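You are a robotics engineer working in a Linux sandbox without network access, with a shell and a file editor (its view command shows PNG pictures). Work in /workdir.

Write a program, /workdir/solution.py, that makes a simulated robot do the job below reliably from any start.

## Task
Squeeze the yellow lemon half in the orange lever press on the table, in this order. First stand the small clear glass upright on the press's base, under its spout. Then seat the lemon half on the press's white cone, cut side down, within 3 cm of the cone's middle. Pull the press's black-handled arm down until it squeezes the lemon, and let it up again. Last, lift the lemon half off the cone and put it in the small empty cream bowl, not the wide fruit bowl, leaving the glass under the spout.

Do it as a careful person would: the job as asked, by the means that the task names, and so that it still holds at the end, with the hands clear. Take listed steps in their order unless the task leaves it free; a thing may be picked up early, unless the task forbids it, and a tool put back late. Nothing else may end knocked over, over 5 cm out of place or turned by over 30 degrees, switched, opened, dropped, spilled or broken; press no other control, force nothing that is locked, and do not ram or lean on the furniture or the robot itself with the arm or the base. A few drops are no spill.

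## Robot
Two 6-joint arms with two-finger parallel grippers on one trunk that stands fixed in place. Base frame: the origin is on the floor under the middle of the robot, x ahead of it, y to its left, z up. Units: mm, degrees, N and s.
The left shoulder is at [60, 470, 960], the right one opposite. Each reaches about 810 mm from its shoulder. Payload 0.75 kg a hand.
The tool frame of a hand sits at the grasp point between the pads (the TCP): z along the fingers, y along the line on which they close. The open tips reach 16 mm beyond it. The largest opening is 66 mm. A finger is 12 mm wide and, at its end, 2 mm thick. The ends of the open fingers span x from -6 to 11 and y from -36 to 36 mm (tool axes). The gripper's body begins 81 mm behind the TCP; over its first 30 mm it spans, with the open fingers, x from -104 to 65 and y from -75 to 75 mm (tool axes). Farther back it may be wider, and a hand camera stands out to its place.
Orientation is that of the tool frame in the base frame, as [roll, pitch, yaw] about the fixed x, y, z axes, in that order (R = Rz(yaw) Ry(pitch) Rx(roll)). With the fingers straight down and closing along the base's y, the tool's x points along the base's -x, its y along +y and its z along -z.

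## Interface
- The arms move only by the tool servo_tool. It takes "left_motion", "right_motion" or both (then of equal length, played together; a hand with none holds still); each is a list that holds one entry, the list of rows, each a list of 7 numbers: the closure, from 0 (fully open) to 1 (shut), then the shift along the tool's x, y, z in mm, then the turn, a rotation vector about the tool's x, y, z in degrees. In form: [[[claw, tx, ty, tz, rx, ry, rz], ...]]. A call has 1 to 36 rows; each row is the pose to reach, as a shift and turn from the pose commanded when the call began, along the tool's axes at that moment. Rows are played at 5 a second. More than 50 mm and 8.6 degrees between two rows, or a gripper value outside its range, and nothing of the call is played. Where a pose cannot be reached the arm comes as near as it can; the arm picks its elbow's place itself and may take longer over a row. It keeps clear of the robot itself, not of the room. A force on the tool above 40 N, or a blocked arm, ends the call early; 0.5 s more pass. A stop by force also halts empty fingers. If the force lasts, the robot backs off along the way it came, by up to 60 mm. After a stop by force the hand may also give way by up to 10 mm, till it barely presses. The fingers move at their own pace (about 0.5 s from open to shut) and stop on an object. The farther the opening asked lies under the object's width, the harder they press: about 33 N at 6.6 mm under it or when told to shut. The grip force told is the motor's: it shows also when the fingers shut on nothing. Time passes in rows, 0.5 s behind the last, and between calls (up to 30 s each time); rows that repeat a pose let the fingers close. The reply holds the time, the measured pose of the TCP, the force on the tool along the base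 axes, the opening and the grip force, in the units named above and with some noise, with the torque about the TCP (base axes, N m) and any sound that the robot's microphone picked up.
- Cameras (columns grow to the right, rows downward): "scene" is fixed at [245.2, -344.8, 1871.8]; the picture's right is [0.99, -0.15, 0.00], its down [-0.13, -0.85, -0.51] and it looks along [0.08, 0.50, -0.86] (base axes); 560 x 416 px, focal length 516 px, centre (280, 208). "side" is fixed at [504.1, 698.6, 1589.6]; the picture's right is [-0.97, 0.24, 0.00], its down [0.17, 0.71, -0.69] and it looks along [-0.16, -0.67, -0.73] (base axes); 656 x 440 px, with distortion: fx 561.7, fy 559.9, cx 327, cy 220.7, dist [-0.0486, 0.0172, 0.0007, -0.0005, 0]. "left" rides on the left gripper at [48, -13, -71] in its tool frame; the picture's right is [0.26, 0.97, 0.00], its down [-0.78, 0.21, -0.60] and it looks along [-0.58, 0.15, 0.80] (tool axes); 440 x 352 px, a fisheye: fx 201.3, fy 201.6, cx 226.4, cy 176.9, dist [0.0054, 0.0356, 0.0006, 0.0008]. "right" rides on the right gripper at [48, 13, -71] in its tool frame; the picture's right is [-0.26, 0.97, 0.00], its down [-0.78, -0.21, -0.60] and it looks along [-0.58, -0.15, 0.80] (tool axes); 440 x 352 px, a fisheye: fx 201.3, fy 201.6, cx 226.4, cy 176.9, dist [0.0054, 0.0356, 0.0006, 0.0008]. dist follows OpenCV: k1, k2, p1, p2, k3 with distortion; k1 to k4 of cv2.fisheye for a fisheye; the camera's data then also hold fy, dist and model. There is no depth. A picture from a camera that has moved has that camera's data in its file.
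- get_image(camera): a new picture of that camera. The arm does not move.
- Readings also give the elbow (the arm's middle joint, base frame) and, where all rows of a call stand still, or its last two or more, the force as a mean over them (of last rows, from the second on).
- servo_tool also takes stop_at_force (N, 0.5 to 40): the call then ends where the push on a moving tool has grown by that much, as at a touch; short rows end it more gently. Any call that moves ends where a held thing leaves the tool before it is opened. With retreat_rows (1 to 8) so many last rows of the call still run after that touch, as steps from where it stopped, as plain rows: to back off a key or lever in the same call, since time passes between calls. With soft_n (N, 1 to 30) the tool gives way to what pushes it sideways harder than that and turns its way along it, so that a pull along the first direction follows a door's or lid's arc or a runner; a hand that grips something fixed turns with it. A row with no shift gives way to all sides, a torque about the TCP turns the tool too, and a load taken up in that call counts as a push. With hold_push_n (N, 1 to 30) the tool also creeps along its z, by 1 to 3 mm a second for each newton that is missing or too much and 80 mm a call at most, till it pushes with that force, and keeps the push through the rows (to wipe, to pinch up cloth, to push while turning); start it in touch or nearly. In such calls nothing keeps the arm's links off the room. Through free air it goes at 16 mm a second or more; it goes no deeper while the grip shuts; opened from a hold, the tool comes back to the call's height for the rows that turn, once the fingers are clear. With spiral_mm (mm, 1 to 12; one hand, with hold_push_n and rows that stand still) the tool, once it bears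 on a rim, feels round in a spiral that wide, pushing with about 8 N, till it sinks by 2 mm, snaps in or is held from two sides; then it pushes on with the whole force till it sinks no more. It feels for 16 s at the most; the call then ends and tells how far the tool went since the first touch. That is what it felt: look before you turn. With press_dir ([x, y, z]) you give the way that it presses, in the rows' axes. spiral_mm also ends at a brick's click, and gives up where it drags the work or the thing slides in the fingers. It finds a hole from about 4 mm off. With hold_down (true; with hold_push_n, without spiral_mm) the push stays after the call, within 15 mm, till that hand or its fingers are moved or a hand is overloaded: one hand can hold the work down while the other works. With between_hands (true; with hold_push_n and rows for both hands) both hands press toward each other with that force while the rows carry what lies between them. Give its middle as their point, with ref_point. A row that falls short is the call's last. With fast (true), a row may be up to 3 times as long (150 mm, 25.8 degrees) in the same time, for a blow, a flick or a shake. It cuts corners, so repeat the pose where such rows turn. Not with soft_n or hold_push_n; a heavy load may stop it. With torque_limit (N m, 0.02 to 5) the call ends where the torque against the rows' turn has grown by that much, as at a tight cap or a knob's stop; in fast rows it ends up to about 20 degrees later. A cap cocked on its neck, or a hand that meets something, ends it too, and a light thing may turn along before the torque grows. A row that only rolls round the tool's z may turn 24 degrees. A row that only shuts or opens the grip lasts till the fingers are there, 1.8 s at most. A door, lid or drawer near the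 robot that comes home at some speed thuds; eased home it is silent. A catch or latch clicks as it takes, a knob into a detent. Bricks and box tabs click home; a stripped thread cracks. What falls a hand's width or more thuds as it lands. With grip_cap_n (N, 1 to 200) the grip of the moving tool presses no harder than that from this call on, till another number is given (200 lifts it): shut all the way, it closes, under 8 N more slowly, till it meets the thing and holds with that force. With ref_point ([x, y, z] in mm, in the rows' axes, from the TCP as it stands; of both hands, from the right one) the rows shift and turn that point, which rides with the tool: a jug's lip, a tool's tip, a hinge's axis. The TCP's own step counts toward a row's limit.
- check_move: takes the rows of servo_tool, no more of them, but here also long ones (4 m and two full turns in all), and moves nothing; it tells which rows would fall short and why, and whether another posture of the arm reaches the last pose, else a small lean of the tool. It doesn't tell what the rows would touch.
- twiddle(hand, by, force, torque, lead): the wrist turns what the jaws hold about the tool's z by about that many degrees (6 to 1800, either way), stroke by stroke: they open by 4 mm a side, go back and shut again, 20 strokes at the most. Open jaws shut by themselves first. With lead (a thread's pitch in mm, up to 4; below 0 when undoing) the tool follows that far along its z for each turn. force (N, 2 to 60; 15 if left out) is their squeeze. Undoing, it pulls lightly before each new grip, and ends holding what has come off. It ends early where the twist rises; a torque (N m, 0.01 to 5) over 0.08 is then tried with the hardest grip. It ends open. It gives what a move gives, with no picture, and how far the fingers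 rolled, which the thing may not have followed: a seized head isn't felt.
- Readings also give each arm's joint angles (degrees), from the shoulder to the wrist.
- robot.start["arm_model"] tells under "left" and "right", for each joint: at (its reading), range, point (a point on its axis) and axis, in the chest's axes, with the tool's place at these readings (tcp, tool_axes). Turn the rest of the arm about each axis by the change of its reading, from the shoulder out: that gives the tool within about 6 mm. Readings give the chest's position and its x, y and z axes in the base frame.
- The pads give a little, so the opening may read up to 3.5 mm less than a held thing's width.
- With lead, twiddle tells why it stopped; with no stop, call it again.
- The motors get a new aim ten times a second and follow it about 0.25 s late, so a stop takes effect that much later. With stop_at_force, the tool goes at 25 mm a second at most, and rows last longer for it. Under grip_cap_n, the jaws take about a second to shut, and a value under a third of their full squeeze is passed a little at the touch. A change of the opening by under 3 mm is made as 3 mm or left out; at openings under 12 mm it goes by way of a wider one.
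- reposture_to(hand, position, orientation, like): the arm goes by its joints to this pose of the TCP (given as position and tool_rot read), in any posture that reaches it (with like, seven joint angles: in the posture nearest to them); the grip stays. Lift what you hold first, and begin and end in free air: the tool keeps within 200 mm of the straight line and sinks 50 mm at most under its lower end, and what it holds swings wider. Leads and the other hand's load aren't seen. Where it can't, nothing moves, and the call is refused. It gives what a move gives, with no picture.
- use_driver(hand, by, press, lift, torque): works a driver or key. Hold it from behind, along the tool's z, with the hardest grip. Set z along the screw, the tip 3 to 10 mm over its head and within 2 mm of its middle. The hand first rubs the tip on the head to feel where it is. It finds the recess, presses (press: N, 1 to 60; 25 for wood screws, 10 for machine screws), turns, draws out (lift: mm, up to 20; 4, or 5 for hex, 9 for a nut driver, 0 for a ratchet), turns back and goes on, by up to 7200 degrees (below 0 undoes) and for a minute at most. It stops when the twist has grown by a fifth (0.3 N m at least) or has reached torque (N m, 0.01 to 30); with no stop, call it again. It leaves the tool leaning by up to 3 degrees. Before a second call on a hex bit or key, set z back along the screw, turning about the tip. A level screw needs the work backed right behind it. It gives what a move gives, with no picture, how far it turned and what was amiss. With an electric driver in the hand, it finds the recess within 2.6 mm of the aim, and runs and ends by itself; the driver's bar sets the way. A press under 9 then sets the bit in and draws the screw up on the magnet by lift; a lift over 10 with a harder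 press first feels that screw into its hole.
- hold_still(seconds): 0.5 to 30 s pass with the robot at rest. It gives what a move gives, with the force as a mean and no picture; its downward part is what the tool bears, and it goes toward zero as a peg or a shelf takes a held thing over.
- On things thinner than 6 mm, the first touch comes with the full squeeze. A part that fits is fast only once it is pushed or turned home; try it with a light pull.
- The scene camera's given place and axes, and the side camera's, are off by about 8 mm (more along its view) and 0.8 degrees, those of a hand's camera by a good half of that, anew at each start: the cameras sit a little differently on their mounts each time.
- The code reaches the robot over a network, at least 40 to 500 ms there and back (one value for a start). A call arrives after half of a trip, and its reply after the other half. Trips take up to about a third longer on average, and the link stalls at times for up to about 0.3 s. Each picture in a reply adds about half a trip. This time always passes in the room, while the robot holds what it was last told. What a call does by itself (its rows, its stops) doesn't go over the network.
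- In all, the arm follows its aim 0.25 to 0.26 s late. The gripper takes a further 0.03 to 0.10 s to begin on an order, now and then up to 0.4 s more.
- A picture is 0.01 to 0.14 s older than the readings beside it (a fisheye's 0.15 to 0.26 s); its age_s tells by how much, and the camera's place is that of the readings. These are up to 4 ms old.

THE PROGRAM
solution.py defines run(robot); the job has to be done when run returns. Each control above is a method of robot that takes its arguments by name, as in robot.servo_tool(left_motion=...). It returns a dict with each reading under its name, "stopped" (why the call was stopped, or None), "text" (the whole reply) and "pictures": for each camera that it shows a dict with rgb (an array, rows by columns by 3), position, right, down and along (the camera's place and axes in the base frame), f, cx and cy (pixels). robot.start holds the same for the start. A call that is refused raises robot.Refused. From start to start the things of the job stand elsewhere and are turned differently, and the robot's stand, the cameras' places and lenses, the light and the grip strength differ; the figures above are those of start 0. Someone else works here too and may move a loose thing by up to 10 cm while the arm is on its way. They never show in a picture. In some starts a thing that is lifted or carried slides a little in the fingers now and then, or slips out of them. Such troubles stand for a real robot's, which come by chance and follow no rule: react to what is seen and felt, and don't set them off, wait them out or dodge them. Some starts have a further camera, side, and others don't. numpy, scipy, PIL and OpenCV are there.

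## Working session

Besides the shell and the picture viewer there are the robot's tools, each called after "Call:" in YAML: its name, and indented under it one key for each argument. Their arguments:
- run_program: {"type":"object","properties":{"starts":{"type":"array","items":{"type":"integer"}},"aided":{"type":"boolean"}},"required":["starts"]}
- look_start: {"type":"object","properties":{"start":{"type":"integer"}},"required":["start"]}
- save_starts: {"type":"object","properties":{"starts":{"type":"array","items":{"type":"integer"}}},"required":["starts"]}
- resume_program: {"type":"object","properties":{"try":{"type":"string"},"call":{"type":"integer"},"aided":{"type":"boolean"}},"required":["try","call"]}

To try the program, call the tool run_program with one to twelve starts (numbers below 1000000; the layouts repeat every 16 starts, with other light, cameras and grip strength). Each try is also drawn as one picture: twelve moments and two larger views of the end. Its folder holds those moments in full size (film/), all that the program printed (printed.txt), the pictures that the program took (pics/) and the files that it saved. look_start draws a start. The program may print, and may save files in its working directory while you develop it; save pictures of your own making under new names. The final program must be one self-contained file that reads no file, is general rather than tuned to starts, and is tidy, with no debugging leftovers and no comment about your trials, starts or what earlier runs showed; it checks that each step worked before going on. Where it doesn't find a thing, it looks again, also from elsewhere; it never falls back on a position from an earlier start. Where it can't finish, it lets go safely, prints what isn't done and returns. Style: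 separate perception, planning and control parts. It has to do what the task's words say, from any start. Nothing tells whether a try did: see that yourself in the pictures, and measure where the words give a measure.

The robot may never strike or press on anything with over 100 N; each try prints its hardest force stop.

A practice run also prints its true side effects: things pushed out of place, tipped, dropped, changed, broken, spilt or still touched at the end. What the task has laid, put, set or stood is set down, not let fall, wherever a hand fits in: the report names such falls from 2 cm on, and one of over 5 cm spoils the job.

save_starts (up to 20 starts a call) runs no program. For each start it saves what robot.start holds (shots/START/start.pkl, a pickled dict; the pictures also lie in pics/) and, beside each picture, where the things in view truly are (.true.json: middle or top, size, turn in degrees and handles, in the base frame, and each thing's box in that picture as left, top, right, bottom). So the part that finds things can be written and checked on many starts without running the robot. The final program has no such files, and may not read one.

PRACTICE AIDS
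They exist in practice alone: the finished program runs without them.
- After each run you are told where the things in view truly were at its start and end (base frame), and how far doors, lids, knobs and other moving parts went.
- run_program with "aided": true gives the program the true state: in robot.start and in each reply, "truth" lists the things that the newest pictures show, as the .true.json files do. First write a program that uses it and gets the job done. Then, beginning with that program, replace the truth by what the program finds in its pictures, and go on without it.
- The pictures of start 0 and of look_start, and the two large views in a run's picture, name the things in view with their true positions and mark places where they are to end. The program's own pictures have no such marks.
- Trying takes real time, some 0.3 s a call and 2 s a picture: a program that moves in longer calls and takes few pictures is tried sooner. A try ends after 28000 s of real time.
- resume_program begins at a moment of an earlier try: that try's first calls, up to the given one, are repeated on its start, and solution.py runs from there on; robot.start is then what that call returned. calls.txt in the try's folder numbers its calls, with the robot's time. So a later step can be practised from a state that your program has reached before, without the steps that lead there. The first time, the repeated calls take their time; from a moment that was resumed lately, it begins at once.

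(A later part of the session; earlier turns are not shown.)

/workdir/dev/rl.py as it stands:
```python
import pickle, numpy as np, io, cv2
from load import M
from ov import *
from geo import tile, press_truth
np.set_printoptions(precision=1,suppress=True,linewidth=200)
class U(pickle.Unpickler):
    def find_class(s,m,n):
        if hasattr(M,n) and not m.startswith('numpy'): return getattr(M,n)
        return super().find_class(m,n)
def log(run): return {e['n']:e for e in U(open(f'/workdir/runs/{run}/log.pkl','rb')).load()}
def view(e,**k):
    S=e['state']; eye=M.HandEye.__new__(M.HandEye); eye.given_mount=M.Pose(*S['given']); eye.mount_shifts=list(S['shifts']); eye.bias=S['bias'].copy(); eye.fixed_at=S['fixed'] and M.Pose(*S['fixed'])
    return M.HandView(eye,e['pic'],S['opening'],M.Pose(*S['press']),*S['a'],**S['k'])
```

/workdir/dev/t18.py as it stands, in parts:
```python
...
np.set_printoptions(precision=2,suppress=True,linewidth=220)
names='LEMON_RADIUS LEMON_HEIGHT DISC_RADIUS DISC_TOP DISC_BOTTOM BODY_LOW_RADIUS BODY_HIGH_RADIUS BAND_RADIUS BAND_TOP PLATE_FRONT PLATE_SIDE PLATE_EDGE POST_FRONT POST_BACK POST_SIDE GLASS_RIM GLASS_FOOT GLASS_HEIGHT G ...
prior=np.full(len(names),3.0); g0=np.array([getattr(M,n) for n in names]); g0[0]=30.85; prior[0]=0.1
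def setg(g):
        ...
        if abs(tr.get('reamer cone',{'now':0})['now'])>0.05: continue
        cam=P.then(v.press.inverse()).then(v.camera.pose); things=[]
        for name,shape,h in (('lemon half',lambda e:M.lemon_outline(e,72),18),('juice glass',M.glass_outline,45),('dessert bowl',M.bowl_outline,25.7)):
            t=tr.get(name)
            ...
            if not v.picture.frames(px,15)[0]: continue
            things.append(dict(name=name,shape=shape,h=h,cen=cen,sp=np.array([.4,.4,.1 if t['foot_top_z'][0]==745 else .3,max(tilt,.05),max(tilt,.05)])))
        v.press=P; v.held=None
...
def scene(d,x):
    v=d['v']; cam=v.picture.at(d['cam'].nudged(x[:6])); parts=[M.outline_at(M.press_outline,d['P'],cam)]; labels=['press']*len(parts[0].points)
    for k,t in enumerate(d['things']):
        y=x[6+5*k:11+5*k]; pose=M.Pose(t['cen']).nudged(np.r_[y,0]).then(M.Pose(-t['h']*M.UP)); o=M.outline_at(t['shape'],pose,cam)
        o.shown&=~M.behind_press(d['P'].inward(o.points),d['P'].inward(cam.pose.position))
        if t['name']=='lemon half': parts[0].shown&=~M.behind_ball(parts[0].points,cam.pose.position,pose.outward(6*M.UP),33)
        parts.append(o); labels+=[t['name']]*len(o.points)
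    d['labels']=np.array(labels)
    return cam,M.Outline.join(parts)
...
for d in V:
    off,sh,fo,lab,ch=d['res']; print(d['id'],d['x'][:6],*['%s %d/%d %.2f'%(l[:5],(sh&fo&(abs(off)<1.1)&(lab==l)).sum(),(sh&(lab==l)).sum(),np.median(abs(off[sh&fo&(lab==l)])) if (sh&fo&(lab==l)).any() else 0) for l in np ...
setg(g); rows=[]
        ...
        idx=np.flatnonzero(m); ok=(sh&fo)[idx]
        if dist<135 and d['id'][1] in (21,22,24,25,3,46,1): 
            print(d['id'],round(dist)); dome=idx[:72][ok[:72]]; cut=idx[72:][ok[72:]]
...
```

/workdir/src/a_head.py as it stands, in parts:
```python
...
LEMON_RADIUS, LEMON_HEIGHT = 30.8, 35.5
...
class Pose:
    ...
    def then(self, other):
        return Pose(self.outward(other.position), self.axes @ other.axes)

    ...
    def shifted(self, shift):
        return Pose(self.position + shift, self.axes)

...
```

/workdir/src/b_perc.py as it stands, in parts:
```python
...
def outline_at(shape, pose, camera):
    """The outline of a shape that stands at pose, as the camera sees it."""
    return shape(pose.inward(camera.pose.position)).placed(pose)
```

```bash
cd /workdir; python3 - <<'E'
s=open('dev/t18.py').read()
s=s.replace("names='LEMON_RADIUS LEMON_HEIGHT","M.CUT=0.;M.PX=0.;M.PY=0.;M.SINK=0.\nnames='LEMON_RADIUS LEMON_HEIGHT CUT PX PY")
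s=s.replace("g0[0]=30.85; prior[0]=0.1","g0[0]=30.85; prior[0]=0.3; prior[3:5]=0.3")
s=s.replace("parts=[M.outline_at(M.press_outline,d['P'],cam)]","parts=[M.outline_at(M.press_outline,d['P'].shifted(np.array([M.PX,M.PY,0])*(d['id'][0].endswith('t1'))),cam)]")
s=s.replace("then(M.Pose(-t['h']*M.UP))","then(M.Pose(((t['name']=='lemon half')*M.CUT-t['h'])*M.UP))")
s=s.replace("max(tilt,.05),max(tilt,.05)","max(tilt,.05),max(tilt,.05)").replace("things=[]\n","things=[]; \n")
s=s.replace("print(d['id'],d['x'][:6],*[","print(d['id'],d['x'][:6],[e['tilt'] for e in d['things'] if e['name']=='lemon half'],*[").replace("h=h,cen=cen,","h=h,cen=cen,tilt=tilt,")
s=s.replace("d['id'][1] in (21,22,24,25,3,46,1)","d['id'][1] in (21,24,3)")
open('dev/t18.py','w').write(s)
E
python3 dev/t18.py 005_start1 005_start3 011_start1 | tail -80
```

```text
3 [  30.1    33.38    2.83   -0.51   -0.34   39.36  168.07  162.93   59.19   55.68   61.58  148.54 -170.54   69.31   13.31   74.28   89.19   15.11   32.77   26.01   91.21   10.07   26.44   59.67   51.02]
4 [  30.4    33.55    2.82   -0.56   -0.31   39.61  167.73  162.66   59.39   55.66   62.32  148.95 -170.44   68.97   14.23   74.65   90.05   15.16   32.84   26.43   91.03    9.56   26.79   59.68   50.89]
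5 [  30.44   33.6     2.82   -0.51   -0.28   39.69  167.64  162.59   59.5    55.54   62.55  149.12 -170.43   68.92   14.27   74.83   90.09   15.19   32.8    26.73   90.97    9.49   26.9    59.7    50.73]
6 [  30.46   33.63    2.86   -0.49   -0.26   39.73  167.65  162.6    59.55   55.48   62.64  149.2  -170.43   68.9    14.3    74.9    89.97   15.24   32.76   27.13   91.04    9.45   26.94   59.71   50.69]
LEMON_RADIUS           30.85 ->   30.46 +- 0.07
LEMON_HEIGHT           35.50 ->   33.63 +- 0.09
CUT                     0.00 ->    2.86 +- 0.81
PX                      0.00 ->   -0.49 +- 0.16
PY                      0.00 ->   -0.26 +- 0.13
DISC_RADIUS            40.30 ->   39.73 +- 0.10
DISC_TOP              169.00 ->  167.65 +- 0.81
DISC_BOTTOM           164.20 ->  162.60 +- 0.80
BODY_LOW_RADIUS        60.20 ->   59.55 +- 0.12
BODY_HIGH_RADIUS       56.40 ->   55.48 +- 0.12
BAND_RADIUS            63.30 ->   62.64 +- 0.27
BAND_TOP              150.70 ->  149.20 +- 0.81
PLATE_FRONT          -170.50 -> -170.43 +- 0.18
PLATE_SIDE             69.70 ->   68.90 +- 0.11
PLATE_EDGE             14.00 ->   14.30 +- 0.81
POST_FRONT             74.30 ->   74.90 +- 0.45
POST_BACK              90.70 ->   89.97 +- 0.54
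POST_SIDE              15.10 ->   15.24 +- 0.19
GLASS_RIM              33.80 ->   32.76 +- 0.20
GLASS_FOOT             28.50 ->   27.13 +- 0.38
GLASS_HEIGHT           90.00 ->   91.04 +- 0.85
GLASS_FLOOR             9.00 ->    9.45 +- 0.92
GLASS_FLOOR_RADIUS     26.20 ->   26.94 +- 0.22
BOWL_RADIUS            60.10 ->   59.71 +- 0.09
BOWL_HEIGHT            51.50 ->   50.69 +- 0.81
('005_start1', 2) [ 0.19  0.26 -0.63  0.    0.15 -0.18] [0] desse 48/48 0.09 juice 0/0 0.00 lemon 62/66 0.12 press 109/116 0.14 [-0.08 -0.12  0.01 -0.   -0.  ]
('005_start1', 4) [ 1.16  0.6  -0.54  0.04  0.47  0.04] [] juice 42/77 0.50 press 59/63 0.14 [ 0.02 -0.01  0.    0.    0.  ]
('005_start1', 7) [ 2.08  1.12 -2.52  0.21  0.25  0.07] [] juice 19/55 0.68 press 33/35 0.09 [0.11 0.06 0.   0.   0.  ]
('005_start1', 13) [ 2.04  1.52 -0.86 -0.05  0.41  0.12] [] juice 24/56 0.35 press 23/26 0.15 [ 0.03  0.2  -0.01 -0.   -0.  ]
('005_start1', 18) [ 2.3   1.76 -0.79 -0.66  0.48 -0.23] [] desse 32/32 0.13 press 33/43 0.08 [-0.06  0.32  0.03 -0.   -0.01]
('005_start1', 20) [ 2.09  1.65 -2.22 -0.45 -0.01 -0.38] [] desse 15/18 0.13 press 31/44 0.11 [-0.02  0.05  0.01  0.01 -0.  ]
('005_start1', 23) [ 1.97  1.67 -2.04 -0.51 -0.02 -0.34] [] desse 15/18 0.10 press 33/42 0.18 [-0.12  0.25  0.03  0.   -0.01]
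('005_start1', 28) [ 5.29  0.76 -0.56 -0.21  0.59 -0.07] [] desse 35/35 0.08 juice 43/74 0.43 press 64/76 0.20 [ 0.01 -0.19 -0.07 -0.    0.  ]
('005_start1', 46) [ 1.02  0.25 -2.37 -0.03 -0.03  0.2 ] [7] lemon 53/56 0.34 press 35/43 0.12 [ 0.01  0.08 -0.1  -0.5  -7.38]
('005_start1', 48) [-0.02  0.66 -2.88  0.2  -0.28 -0.25] [6] lemon 53/56 0.26 press 26/26 0.14 [ 0.29  0.2   0.26  0.61 -6.41]
('005_start1', 51) [ 0.41  0.36 -2.22  0.1  -0.   -0.02] [5] lemon 55/56 0.19 press 24/24 0.13 [-0.05  0.47  0.29  0.71 -5.66]
('005_start1', 53) [ 0.36  0.43 -2.09  0.02  0.01 -0.02] [4] lemon 54/56 0.24 press 24/24 0.14 [-0.04  0.24  0.12  0.27 -5.26]
('005_start1', 58) [ 0.16  1.38 -2.73 -0.02 -0.18 -0.26] [] press 55/62 0.18 []
('005_start1', 61) [-0.59 -2.81 -3.17  0.28 -0.11 -0.29] [] juice 18/36 1.07 press 63/76 0.14 [-0.02  0.16 -0.01  0.   -0.  ]
('005_start1', 63) [-1.71 -1.81 -3.12  0.23 -0.28 -0.29] [] juice 11/26 1.39 press 52/68 0.12 [-0.    0.04 -0.    0.    0.  ]
('005_start3', 2) [ 3.66 -0.5   0.46  0.09  0.68 -0.15] [0] desse 44/44 0.10 juice 3/10 1.14 lemon 63/68 0.11 press 100/113 0.17 [ 0.19 -0.18  0.02 -0.   -0.  ]
('005_start3', 4) [ 4.54  1.88 -1.31  0.    0.28  0.12] [] desse 30/32 0.10 juice 20/68 0.71 press 56/59 0.20 [ 0.01  0.04  0.01 -0.   -0.  ]
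('005_start3', 7) [ 1.25 -0.36 -0.32  0.09  0.35  0.15] [] desse 29/32 0.16 press 39/41 0.13 [-0.17 -0.27 -0.05 -0.    0.  ]
('005_start3', 13) [ 1.09 -1.6  -1.84  0.52  0.13  0.27] [] desse 10/10 0.12 press 32/33 0.17 [ 0.03 -0.02 -0.01 -0.   -0.  ]
('005_start3', 16) [ 1.39 -0.16 -3.61  0.72  0.2   0.17] [] desse 23/26 0.36 press 30/31 0.07 [-0.09 -0.05 -0.02  0.    0.01]
('005_start3', 18) [ 3.35  1.9  -2.   -0.34 -0.15 -0.25] [] desse 32/34 0.14 press 43/47 0.21 [-0.24  0.24  0.01  0.01 -0.01]
('005_start3', 20) [ 0.16  2.04 -2.25 -0.32 -0.08 -0.32] [] desse 21/22 0.12 press 39/43 0.19 [-0.16  0.17  0.02  0.   -0.01]
('005_start3', 26) [-0.13  2.47 -1.79 -0.48 -0.27 -0.34] [] desse 23/23 0.20 press 39/46 0.21 [ 0.18 -0.03  0.02  0.01  0.  ]
('005_start3', 31) [ 4.28  1.7  -1.77 -0.35 -0.17  0.06] [] desse 34/34 0.13 press 52/52 0.16 [ 0.19  0.07  0.03  0.   -0.01]
('011_start1', 1) [ 0.25  0.25 -2.53  0.16 -0.26  0.06] [5] lemon 55/55 0.22 press 24/24 0.12 [ 0.72  0.39  0.3   0.56 -5.55]
('011_start1', 3) [ 0.06  0.27 -2.62  0.18 -0.32 -0.  ] [2] lemon 52/55 0.18 press 24/24 0.15 [ 0.34  0.24 -0.15  1.31 -1.85]
('011_start1', 5) [ 0.21  0.39 -2.27  0.02 -0.17  0.01] [2] lemon 54/55 0.21 press 24/24 0.14 [ 0.17 -0.03 -0.23  1.95 -1.62]
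('011_start1', 7) [ 0.1   0.4  -2.45  0.09 -0.21 -0.03] [2] lemon 51/55 0.24 press 24/24 0.19 [ 0.34  0.13 -0.11  1.34 -2.32]
('011_start1', 9) [ 0.29  0.43 -2.34  0.02 -0.13  0.01] [2] lemon 52/55 0.22 press 24/24 0.16 [ 0.2   0.27  0.25  1.64 -1.48]
('011_start1', 11) [ 0.25  0.32 -2.47  0.12 -0.18  0.01] [2] lemon 53/55 0.16 press 24/24 0.14 [ 0.23  0.11  0.04  1.86 -1.56]
('011_start1', 13) [ 0.33  0.46 -2.09 -0.05 -0.03  0.01] [2] lemon 54/55 0.19 press 24/24 0.18 [ 0.08 -0.12 -0.1   1.22 -1.72]
('011_start1', 15) [ 0.18  0.3  -2.43  0.1  -0.24  0.04] [2] lemon 54/55 0.18 press 24/24 0.11 [ 0.52  0.21 -0.12  1.4  -1.75]
('011_start1', 17) [ 0.19  0.39 -2.24  0.01 -0.17  0.03] [2] lemon 55/56 0.16 press 24/24 0.17 [ 0.29 -0.27 -0.35  1.52 -1.79]
('011_start1', 19) [ 0.27  0.35 -2.33  0.09 -0.13  0.01] [2] lemon 55/56 0.20 press 24/24 0.15 [ 0.19  0.2   0.02  1.8  -1.51]
('011_start1', 21) [ 0.23  0.32 -2.76  0.27 -0.31 -0.01] [0] lemon 59/64 0.35 press 24/24 0.17 [-0.44 -0.33 -0.11 -0.01  0.  ]
('011_start1', 22) [ 0.27  0.31 -2.72  0.29 -0.26 -0.01] [0] lemon 62/64 0.31 press 24/24 0.17 [-0.44 -0.39 -0.11 -0.01  0.  ]
('011_start1', 24) [ 0.57  0.68 -3.17  0.18 -0.24 -0.06] [0] lemon 63/65 0.25 press 27/27 0.14 [-0.67 -0.45 -0.03 -0.01  0.  ]
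('011_start1', 25) [ 0.74  0.49 -2.75  0.15 -0.02  0.01] [0] lemon 64/65 0.23 press 26/28 0.14 [-0.48 -0.5   0.   -0.01  0.  ]
('011_start1', 3) 92
  nz  [0.08 0.16 0.47 0.54 0.6  0.67 0.73 0.78 0.83 0.87 0.91 0.94 0.97 0.98 0.99 1.   0.99 0.98 0.97 0.94 0.91 0.88 0.83 0.78 0.73 0.67 0.61 0.54 0.47]
  res [-0.09 -0.54  0.03  0.02  0.24  0.1   0.7  -0.24 -0.66 -0.09 -0.16 -0.05  0.05 -0.1  -0.15 -0.11  0.07  0.15  0.22  0.07  0.05  0.12 -0.05 -0.1  -0.02 -0.1   0.   -0.07 -0.09]
  cut [ 0.08 -0.01 -0.15 -0.02 -0.15 -0.06  0.15  0.02 -0.16  0.24  0.03 -0.11  0.09  0.07 -0.06  0.05  0.03 -0.02  0.08 -0.03 -0.07  0.01 -0.12 -0.26  0.26  0.03]
('011_start1', 21) 93
  nz  [0.08 0.16 0.24 0.32 0.39 0.47 0.54 0.61 0.67 0.73 0.78 0.83 0.87 0.91 0.94 0.97 0.98 0.99 1.   0.99 0.98 0.97 0.94 0.91 0.87 0.83 0.78 0.73 0.67 0.61 0.54 0.47 0.4  0.32 0.24 0.08]
  res [-0.19 -0.71  0.46  0.36  0.46  0.3   0.31  0.36  0.27  0.33 -0.15  0.17 -0.26 -0.31 -0.32 -0.21 -0.22 -0.1  -0.11 -0.06 -0.18 -0.05 -0.13 -0.15  0.04  0.24  0.01  0.1  -0.01  0.16  0.01  0.16  0.4   0.31  0.33  0.66]
  cut [ 0.2   0.1   0.04  0.13 -0.21  0.04  0.1  -0.17 -0.21  0.02  0.02 -0.17  0.13 -0.05 -0.01  0.09  0.   -0.05  0.12 -0.33 -0.17  0.15  0.08 -0.28 -0.1 ]
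('011_start1', 24) 118
  nz  [0.09 0.17 0.24 0.32 0.4  0.47 0.54 0.61 0.67 0.73 0.78 0.83 0.87 0.91 0.94 0.96 0.98 0.99 1.   0.99 0.98 0.96 0.94 0.91 0.87 0.83 0.78 0.73 0.67 0.61 0.54 0.47 0.4  0.32 0.24 0.17 0.09]
  res [ 0.4   0.06  0.56 -0.4  -0.22 -0.28 -0.15  0.79  0.22  0.29  0.26  0.08  0.19  0.09 -0.05  0.07  0.02 -0.02 -0.07 -0.18 -0.21 -0.07 -0.08 -0.16 -0.07  0.01  0.23  1.23 -0.36 -0.39  0.33  0.52  0.28  0.14  0.22  0.26
  0.39]
  cut [ 0.15  0.15  0.15  0.23  0.1   0.01  0.02  0.09 -0.06  0.01  0.19 -0.1  -0.29 -0.06 -0.05 -0.09  0.24 -0.03 -0.24  0.09  0.11 -0.31  0.12 -0.   -0.09  0.09  0.07 -0.01]
```

```bash
cd /workdir && wc -l src/*.py dev/*.py && cat src/a_head.py src/b_perc.py
```

```text
    95 src/a_head.py
   329 src/b_perc.py
   135 src/c_survey.py
    95 src/d_track.py
   248 src/e_plan.py
   143 src/f_grasp.py
   137 src/g_arm.py
    48 dev/base.py
    48 dev/dbg.py
    17 dev/e1.py
    22 dev/e2.py
    15 dev/e3.py
    59 dev/fing0.py
   126 dev/fit0.py
    59 dev/geo.py
     4 dev/load.py
    12 dev/mont.py
     7 dev/ov.py
    12 dev/res.py
    13 dev/rl.py
    13 dev/t1.py
    28 dev/t10.py
    24 dev/t11.py
    20 dev/t12.py
    22 dev/t13.py
    11 dev/t14.py
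    12 dev/t15.py
    16 dev/t16.py
    17 dev/t17.py
    72 dev/t18.py
    10 dev/t2.py
     9 dev/t3.py
    18 dev/t4.py
    15 dev/t5.py
    31 dev/t6.py
     8 dev/t7.py
     7 dev/t8.py
    17 dev/t9.py
    13 dev/vw.py
    76 dev/x1.py
    22 dev/x2.py
    17 dev/x3.py
    32 dev/x4.py
    16 dev/x5.py
    16 dev/x6.py
    14 dev/xc.py
  2180 total
"""Squeeze a lemon half in a lever press.

The file has four parts: the shapes of the things, perception, planning and control.
Lengths are in mm and angles in degrees.  The "world" is the base frame, anchored to the press:
whenever a hand's camera sees the press, it tells how far that hand lies from its readings.
"""
import copy
import itertools
from dataclasses import dataclass, field

import cv2
import numpy as np
from scipy.ndimage import gaussian_filter, gaussian_filter1d, map_coordinates
from scipy.spatial import cKDTree
from scipy.spatial.transform import Rotation

# ======================================================================================
# Shapes and geometry
# ======================================================================================

TABLE_Z = 745.0
UP = np.array([0.0, 0.0, 1.0])

# The press in its own frame: the origin is on the table under the cone, x points to the post.
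PLATE_FRONT, PLATE_BACK, PLATE_SIDE, PLATE_EDGE, PLATE_TOP = -170.5, 71.0, 69.7, 14.0, 15.0
FUNNEL_RADIUS, FUNNEL_TOP = 72.0, 172.0
DISC_RADIUS, DISC_BOTTOM, DISC_TOP, CONE_TOP = 40.3, 164.2, 169.0, 192.0
BODY_LOW_RADIUS, BODY_HIGH_RADIUS, BAND_RADIUS, BAND_TOP = 60.2, 56.4, 63.3, 150.7
POST_FRONT, POST_BACK, POST_SIDE, POST_TOP = 74.3, 90.7, 15.1, 227.0
STAND = np.array([-117.0, 0.0, PLATE_TOP])
PIVOT = np.array([82.0, 0.0, 231.0])
LEVER_REST = 17.5                      # lean of the raised lever from the vertical
HANDLE_AT, LEVER_LENGTH = 208.0, 241.0
SPOUT_ROOT, SPOUT_TIP = np.array([-65.0, 0.0, 153.0]), np.array([-117.0, 0.0, 143.0])

GLASS_HEIGHT, GLASS_RIM, GLASS_FOOT = 90.0, 33.8, 28.5
GLASS_FLOOR, GLASS_FLOOR_RADIUS = 9.0, 26.2
LEMON_RADIUS, LEMON_HEIGHT = 30.8, 35.5
BOWL_RADIUS, BOWL_HEIGHT, BOWL_FLOOR = 60.1, 51.5, 10.0

FULL_OPENING = 66.0
TIP_REACH = 16.0


def unit(vector):
    return vector / np.linalg.norm(vector, axis=-1, keepdims=True)


def turn(rotation_vector):
    """Rotation matrix of a rotation vector in degrees."""
    return cv2.Rodrigues(np.radians(np.asarray(rotation_vector, float)))[0]


def turn_vector(matrix):
    return np.degrees(cv2.Rodrigues(matrix)[0].ravel())


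def heading(azimuth):
    return np.array([np.cos(np.radians(azimuth)), np.sin(np.radians(azimuth)), 0.0])


def azimuth_of(vector):
    return np.degrees(np.arctan2(vector[1], vector[0]))


@dataclass
class Pose:
    position: np.ndarray
    axes: np.ndarray = field(default_factory=lambda: np.eye(3))

    def outward(self, points):
        """From this frame to its parent."""
        return np.asarray(points, float) @ self.axes.T + self.position

    def inward(self, points):
        return (np.asarray(points, float) - self.position) @ self.axes

    def then(self, other):
        return Pose(self.outward(other.position), self.axes @ other.axes)

    def inverse(self):
        return Pose(-self.position @ self.axes, self.axes.T)

    def shifted(self, shift):
        return Pose(self.position + shift, self.axes)

    def nudged(self, nudge):
        """Shifted by nudge[:3] and turned about its own origin by nudge[3:], in parent axes."""
        return Pose(self.position + nudge[:3], turn(nudge[3:6]) @ self.axes)

    def toward(self, other, share):
        swing = turn_vector(other.axes @ self.axes.T)
        return self.nudged(share * np.r_[other.position - self.position, swing])


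# ======================================================================================
# Perception: cameras, outlines and fitting
# ======================================================================================

ORANGE, WHITE, YELLOW, GREY, DARK = range(5)


class Camera:
    """A picture together with the lens and the pose that it was taken with."""

    def __init__(self, picture):
        self.rgb = np.asarray(picture["rgb"]).astype(np.float32)
        left, _, right = np.linalg.svd(np.array([picture[k] for k in ("right", "down", "along")], float).T)
        self.pose = Pose(np.array(picture["position"], float), left @ right)
        self.focal = np.array([picture["f"], picture.get("fy", picture["f"])], float)
        self.centre = np.array([picture["cx"], picture["cy"]], float)
        self.fisheye = picture.get("model") == "fisheye"
        self.dist = np.r_[np.asarray(picture.get("dist", []), float), np.zeros(5)]
        red, green, blue = np.moveaxis(self.rgb, 2, 0)
        self.channels = np.stack([red - green, 0.5 * blue, 0.7 * (2 * green - red - blue),
                                  300 * (1 - (red - blue) / (red + blue + 20)), -self.rgb.max(2)])
        self.lit = cv2.blur(self.rgb.max(2), (3, 3)) > 24

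    def at(self, pose):
        moved = copy.copy(self)
        moved.pose = pose
        return moved

    def project(self, points):
        x, y, z = np.moveaxis(self.pose.inward(points), -1, 0)
        k = self.dist
        if self.fisheye:
            radius = np.hypot(x, y) + 1e-9
            angle = np.minimum(np.arctan2(radius, z), 1.6)
            scale = angle * np.polyval([k[3], k[2], k[1], k[0], 1.0], angle ** 2) / radius
            x, y = x * scale, y * scale
        else:
            x, y = np.clip(x / np.maximum(z, 1.0), -1.5, 1.5), np.clip(y / np.maximum(z, 1.0), -1.5, 1.5)
            square = x * x + y * y
            scale = np.polyval([k[4], k[1], k[0], 1.0], square)
            x, y = (x * scale + 2 * k[2] * x * y + k[3] * (square + 2 * x * x),
                    y * scale + 2 * k[3] * x * y + k[2] * (square + 2 * y * y))
        return np.stack([x, y], -1) * self.focal + self.centre

    def frames(self, pixels, margin=4):
        """Which pixels lie in the picture, and in the image circle of a fisheye."""
        height, width = self.lit.shape
        inside = np.all((pixels > margin) & (pixels < [width - 1 - margin, height - 1 - margin]), -1)
        if self.fisheye:
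            inside &= np.linalg.norm((pixels - self.centre) / self.focal, axis=-1) < 1.08
        return inside

    def look_up(self, image, pixels):
        rows = np.clip(np.rint(pixels[..., 1]).astype(int), 0, image.shape[0] - 1)
        columns = np.clip(np.rint(pixels[..., 0]).astype(int), 0, image.shape[1] - 1)
        return image[rows, columns]


@dataclass
class Outline:
    """Samples of a thing's visible edges; each sample's channel is higher inside than outside."""
    points: np.ndarray
    tangents: np.ndarray
    outwards: np.ndarray
    channels: np.ndarray
    shown: np.ndarray

    @staticmethod
    def join(parts):
        return Outline(*(np.concatenate([getattr(part, name) for part in parts])
                         for name in ("points", "tangents", "outwards", "channels", "shown")))

    def placed(self, pose):
        return Outline(pose.outward(self.points), self.tangents @ pose.axes.T,
                       self.outwards @ pose.axes.T, self.channels, self.shown.copy())


def straight_edge(start, end, count, outward, channel, shown=True):
    along = unit(np.subtract(end, start, dtype=float))
    return Outline(np.linspace(start, end, count), np.tile(along, (count, 1)),
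                   np.tile(np.asarray(outward, float), (count, 1)), np.full(count, channel), np.full(count, shown))


def round_edge(radius, height, count, channel):
    radial = heading_ring(count)
    return Outline(radius * radial + height * UP, np.cross(UP, radial), radial,
                   np.full(count, channel), np.full(count, True))


def heading_ring(count):
    angles = np.arange(count) * 2 * np.pi / count
    return np.c_[np.cos(angles), np.sin(angles), np.zeros(count)]


def cone_flanks(low, high, eye, count, channel):
    """The two silhouette lines of an upright cone between the circles (radius, height)."""
    radius = low[0] + (high[0] - low[0]) * (eye[2] - low[1]) / (high[1] - low[1])
    ratio = radius / (np.hypot(eye[0], eye[1]) + 1e-6)
    spread = np.degrees(np.arccos(np.clip(ratio, -1, 1)))
    sides = [heading(azimuth_of(eye) + sign * spread) for sign in (-1, 1)]
    return [straight_edge(low[0] * side + low[1] * UP, high[0] * side + high[1] * UP, count, side, channel,
                          abs(ratio) < 0.9) for side in sides]


def facing(outline, eye):
    """Positive where an edge's outward side is turned to the eye."""
    return np.sum(outline.outwards * unit(eye - outline.points), 1)


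def press_outline(eye):
    """The press in its own frame, seen from eye."""
    top, side = PLATE_EDGE, PLATE_SIDE
    plate = Outline.join([
        straight_edge([PLATE_FRONT, 8 - side, top], [PLATE_FRONT, side - 8, top], 16, [-1, 0, 0], ORANGE),
        straight_edge([PLATE_FRONT + 8, -side, top], [PLATE_BACK - 8, -side, top], 22, [0, -1, 0], ORANGE),
        straight_edge([PLATE_FRONT + 8, side, top], [PLATE_BACK - 8, side, top], 22, [0, 1, 0], ORANGE)])
    plate.shown = np.sum(plate.outwards * (eye - plate.points), 1) < 0.35 * (eye[2] - top)

    body = Outline.join(cone_flanks((BODY_LOW_RADIUS, 30.0), (BODY_HIGH_RADIUS, 120.0), eye, 10, ORANGE))
    behind = body.points + (body.points - eye) * ((body.points[:, 2] - top) / np.maximum(
        eye[2] - body.points[:, 2], 1.0))[:, None]
    body.shown &= (np.abs(behind[:, 1]) > side) | (behind[:, 0] > PLATE_BACK)

    distance = np.hypot(eye[0], eye[1])
    band = round_edge(BAND_RADIUS, BAND_TOP, 40, ORANGE)
    band.shown = ((band.outwards @ eye > 0.5 * distance) & (np.abs(band.points[:, 1]) > 14)
                  & (eye[2] - BAND_TOP < 1.2 * (distance - 66)))
    band.outwards[:] = UP

    post = []
    for sign in (-1, 1):
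        x = POST_BACK if sign * eye[1] > POST_SIDE else POST_FRONT
        outward = [1 if x == POST_BACK else -1 if -sign * eye[1] > POST_SIDE else 0, sign, 0]
        post.append(straight_edge([x, sign * POST_SIDE, 180], [x, sign * POST_SIDE, POST_TOP - 7], 8, outward, ORANGE))

    rest = Outline.join([plate, body, band] + post)
    rest.shown &= ~behind_press(rest.points, eye)
    return Outline.join([rest, disc_outline(eye, 40)])


def disc_outline(eye, count=96):
    """The white disc under the cone, in the press's frame: its far top edge and its near bottom edge."""
    disc = round_edge(DISC_RADIUS, DISC_TOP, count, WHITE)
    disc.points[facing(disc, eye) > 0, 2] = DISC_BOTTOM
    distance = np.hypot(eye[0], eye[1]) + 1e-6
    slope = (eye[2] - DISC_TOP) / distance
    disc.shown = (slope > 0.2) & ((disc.outwards @ eye > -0.3 * distance) | (slope > 0.7))
    return disc


def behind_press(points, eye):
    """Which points (in the press's frame) its round body hides from eye."""
    ray = points[:, None] + np.linspace(0.01, 0.9, 40)[None, :, None] * (eye - points)[:, None]
    radius = np.interp(ray[..., 2], [14, 15, 125, 151, FUNNEL_TOP, FUNNEL_TOP + 1], [0, 54, 54, 61, 71, 0])
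    return np.any(np.hypot(ray[..., 0], ray[..., 1]) < radius, 1)


def glass_outline(eye):
    """The flanks, the far rim and the pale inner floor, which shows better than the foot."""
    floor, rim = round_edge(GLASS_FLOOR_RADIUS, GLASS_FLOOR, 32, GREY), round_edge(GLASS_RIM, GLASS_HEIGHT, 28, GREY)
    rim.shown = facing(rim, eye) < 0.05
    flanks = cone_flanks((GLASS_FOOT - 1, 12.0), (GLASS_RIM - 1, GLASS_HEIGHT), eye, 14, GREY)
    return Outline.join(flanks + [floor, rim])


def lemon_outline(eye, count=36):
    """Half an ellipsoid standing on its cut face."""
    size = np.array([LEMON_RADIUS, LEMON_RADIUS, LEMON_HEIGHT])
    distance = np.linalg.norm(eye / size)
    toward = eye / size / distance
    across = unit(np.cross(toward, UP) + 1e-9)
    angles = np.arange(count)[:, None] * 2 * np.pi / count
    radial = across * np.cos(angles) + np.cross(across, toward) * np.sin(angles)
    normals = toward / distance + np.sqrt(max(1 - distance ** -2, 0.0)) * radial
    dome = Outline(normals * size, np.cross(toward, radial), normals, np.full(count, YELLOW), normals[:, 2] > 0.05)
    cut = round_edge(LEMON_RADIUS, 0.0, count, YELLOW)
    cut.shown = facing(cut, eye) > 0.08
    cut.outwards = np.tile(-UP, (count, 1)) if eye[2] < 30 else cut.outwards - UP
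    return Outline.join([dome, cut])


def bowl_outline(eye):
    rim = round_edge(BOWL_RADIUS, BOWL_HEIGHT, 48, WHITE)
    rim.shown = facing(rim, eye) < 0.35
    return rim


def finger_outline(opening):
    """The edges of both fingertips in the tool's frame."""
    edges = []
    for sign in (-1, 1):
        mirror, gap = np.array([1.0, sign, 1.0]), np.array([0.0, opening / 2, 0.0])
        for start, end, count, outward in (([5.0, 0, 16], [-2.0, 0, 16], 5, [0, 0, 1]),
                                           ([-4.0, 0, 13.6], [-6.2, 0, -8], 10, [-1, -1, 0]),
                                           ([7.5, 2.3, 12.9], [11.5, 19.5, -15], 12, [1, 1, 1])):
            edges.append(straight_edge((start + gap) * mirror, (end + gap) * mirror, count, outward * mirror, DARK))
    return Outline.join(edges)


def behind_fingers(points, eye, opening):
    """Which points (in the tool's frame) the fingers hide from eye."""
    length = np.linalg.norm(points - eye, axis=1)[:, None]
    steps = np.minimum(np.arange(20.0, 125.0, 3.0), length)
    x, y, z = np.moveaxis(eye + steps[..., None] * unit(points - eye)[:, None], -1, 0)
    back, out = TIP_REACH + 1.5 - z, np.abs(y) - opening / 2
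    return np.any((back > 0) & (out > -1.5) & (out < np.minimum(3 + 0.62 * back, 40))
                  & (x > -6 - 0.15 * back) & (x < 9 + 0.2 * back), 1)


def behind_ball(points, eye, centre, radius):
    rays = unit(points - eye)
    along = np.clip(rays @ (centre - eye), 0, np.linalg.norm(points - eye, axis=1))
    return np.linalg.norm(eye + along[:, None] * rays - centre, axis=1) < radius


@dataclass
class Fit:
    values: np.ndarray          # the fitted unknowns
    spread: np.ndarray          # their standard deviations
    shown: np.ndarray           # per sample: should be visible
    matched: np.ndarray         # per sample: lies on an edge of the picture
    score: float

    def agrees(self, least, share, part=slice(None)):
        count = self.matched[part].sum()
        return count >= least and count >= share * self.shown[part].sum()


class EdgeFitter:
    """Finds the unknowns that lay a model's outline on the edges of a picture.

    scene(values) gives the camera and the outline; the unknowns are expected near zero, within spread.
    hidden(camera, outline) marks samples that other things cover.
    """

    def __init__(self, scene, spread, hidden=None):
        self.scene, self.prior, self.hidden = scene, np.asarray(spread, float), hidden

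    def _linearise(self, values):
        camera, outline = self.scene(values)
        pixels = camera.project(outline.points)
        along = camera.project(outline.points + outline.tangents) - pixels
        normals = unit(np.c_[-along[:, 1], along[:, 0]] + 1e-9)
        normals *= np.sign(np.sum(normals * (camera.project(outline.points + outline.outwards) - pixels), 1))[:, None]
        shown = outline.shown & camera.frames(pixels)
        if self.hidden is not None:
            shown &= ~self.hidden(camera, outline)
        slopes = []
        for step in 0.05 * np.eye(len(values)):
            moved_camera, moved_outline = self.scene(values + step)
            slopes.append((moved_camera.project(moved_outline.points) - pixels) / 0.05)
        return camera, outline.channels, pixels, normals, shown, np.stack(slopes, -1)

    def _guesses(self, count, tries):
        """The most promising, distinct starting values out of many drawn from the prior."""
        camera, channels, pixels, normals, shown, slopes = self._linearise(np.zeros(len(self.prior)))
        if shown.sum() < 6:
            return []
        channels, pixels, normals, slopes = channels[shown], pixels[shown], normals[shown], slopes[shown]
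        down, right = np.gradient(gaussian_filter(camera.channels, (0, 2.2, 2.2)), axis=(1, 2))
        draws = np.random.default_rng(0).normal(size=(tries, len(self.prior))) * np.linspace(0, 1.5, tries)[:, None] ** 0.5
        moves = np.einsum("nij,kj->kni", slopes, draws * self.prior)
        rows = np.clip(np.rint(pixels[:, 1] + moves[..., 1]).astype(int), 0, down.shape[1] - 1)
        columns = np.clip(np.rint(pixels[:, 0] + moves[..., 0]).astype(int), 0, down.shape[2] - 1)
        drop = -(right[channels, rows, columns] * normals[:, 0] + down[channels, rows, columns] * normals[:, 1])
        drop[(channels == GREY) & ~camera.lit[rows, columns]] = 0
        merit = np.clip(drop, -2, 6).sum(1) - np.sum(draws ** 2, 1)
        guesses = []
        while len(guesses) < count and np.isfinite(merit.max()):
            best = merit.argmax()
            guesses.append(draws[best] * self.prior)
            merit[np.abs(np.sum((moves - moves[best]) * normals, 2)).mean(1) < 2.5] = -np.inf
        return guesses

    @staticmethod
    def _edges(camera, channels, pixels, normals, reach, exact):
        """How far along its normal each sample finds an edge, and whether it finds one.

        A sample's own channel tells its edge from others; all colours together place it more exactly.
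        """
        offsets = np.arange(-reach - 2, reach + 2.1, 0.5)
        line = pixels[:, None] + offsets[None, :, None] * normals[:, None]
        sideways = np.c_[-normals[:, 1], normals[:, 0]][:, None]

        def fall(images, layers):
            layers = np.broadcast_to(layers, line.shape[:2])
            profile = np.mean([map_coordinates(images, [layers, spot[..., 1], spot[..., 0]], order=1, mode="nearest")
                               for spot in (line - 1.3 * sideways, line, line + 1.3 * sideways)], 0)
            return -2 * gaussian_filter1d(profile, 1.6, axis=1, order=1)
        if exact:
            drop = np.linalg.norm([fall(np.moveaxis(camera.rgb, 2, 0), k) for k in range(3)], axis=0)
        else:
            drop = fall(camera.channels, channels[:, None])
        peaks = (drop[:, 4:-4] >= drop[:, 3:-5]) & (drop[:, 4:-4] >= drop[:, 5:-3])
        nearness = np.exp(-0.5 * (offsets[4:-4] / reach) ** 2)
        best = np.argmax(peaks * np.sqrt(np.maximum(drop[:, 4:-4], 0)) * nearness, 1) + 4
        before, peak, after = (drop[np.arange(len(best)), best + k] for k in (-1, 0, 1))
        offset = offsets[best] + 0.5 * np.clip(0.5 * (before - after) / (before - 2 * peak + after - 1e-6), -1, 1)
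        found = (peak > (8 if exact else 4)) & (peak >= before) & (peak >= after)
        inner = camera.look_up(camera.lit, pixels + (offset - 2)[:, None] * normals)
        return offset, found & (inner | (channels == DARK))

    def refine(self, values, exact=False):
        for reach in (2.5, 2.0, 1.5) if exact else (7.0, 4.5, 3.0, 2.0, 2.0):
            camera, channels, pixels, normals, shown, slopes = self._linearise(values)
            offset, found = self._edges(camera, channels, pixels, normals, reach, exact)
            design = np.einsum("ni,nij->nj", normals, slopes)
            noise = np.where(channels == GREY, 2.0, 1.0)
            step = np.zeros(len(values))
            for _ in range(5):
                miss = (offset - design @ step) / noise
                weight = (shown & found) / (1 + (miss / (0.3 * reach)) ** 2) / noise ** 2
                information = design.T @ (weight[:, None] * design) + np.diag(self.prior ** -2)
                step = np.linalg.solve(information, design.T @ (weight * offset) - values / self.prior ** 2)
            values = values + step
        matched = shown & found & (np.abs(offset - design @ step) < 0.5 + 0.6 * noise)
        score = matched.sum() - 0.5 * (shown & ~matched).sum() - 0.5 * np.sum((values / self.prior) ** 2)
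        return Fit(values, np.sqrt(np.diag(np.linalg.inv(information))), shown, matched, score)

    def solve(self, guesses=3, tries=2500):
        starts = [np.zeros(len(self.prior))] + self._guesses(guesses, tries)
        return max((self.refine(values) for values in starts), key=lambda fit: fit.score)


def outline_at(shape, pose, camera):
    """The outline of a shape that stands at pose, as the camera sees it."""
    return shape(pose.inward(camera.pose.position)).placed(pose)
```

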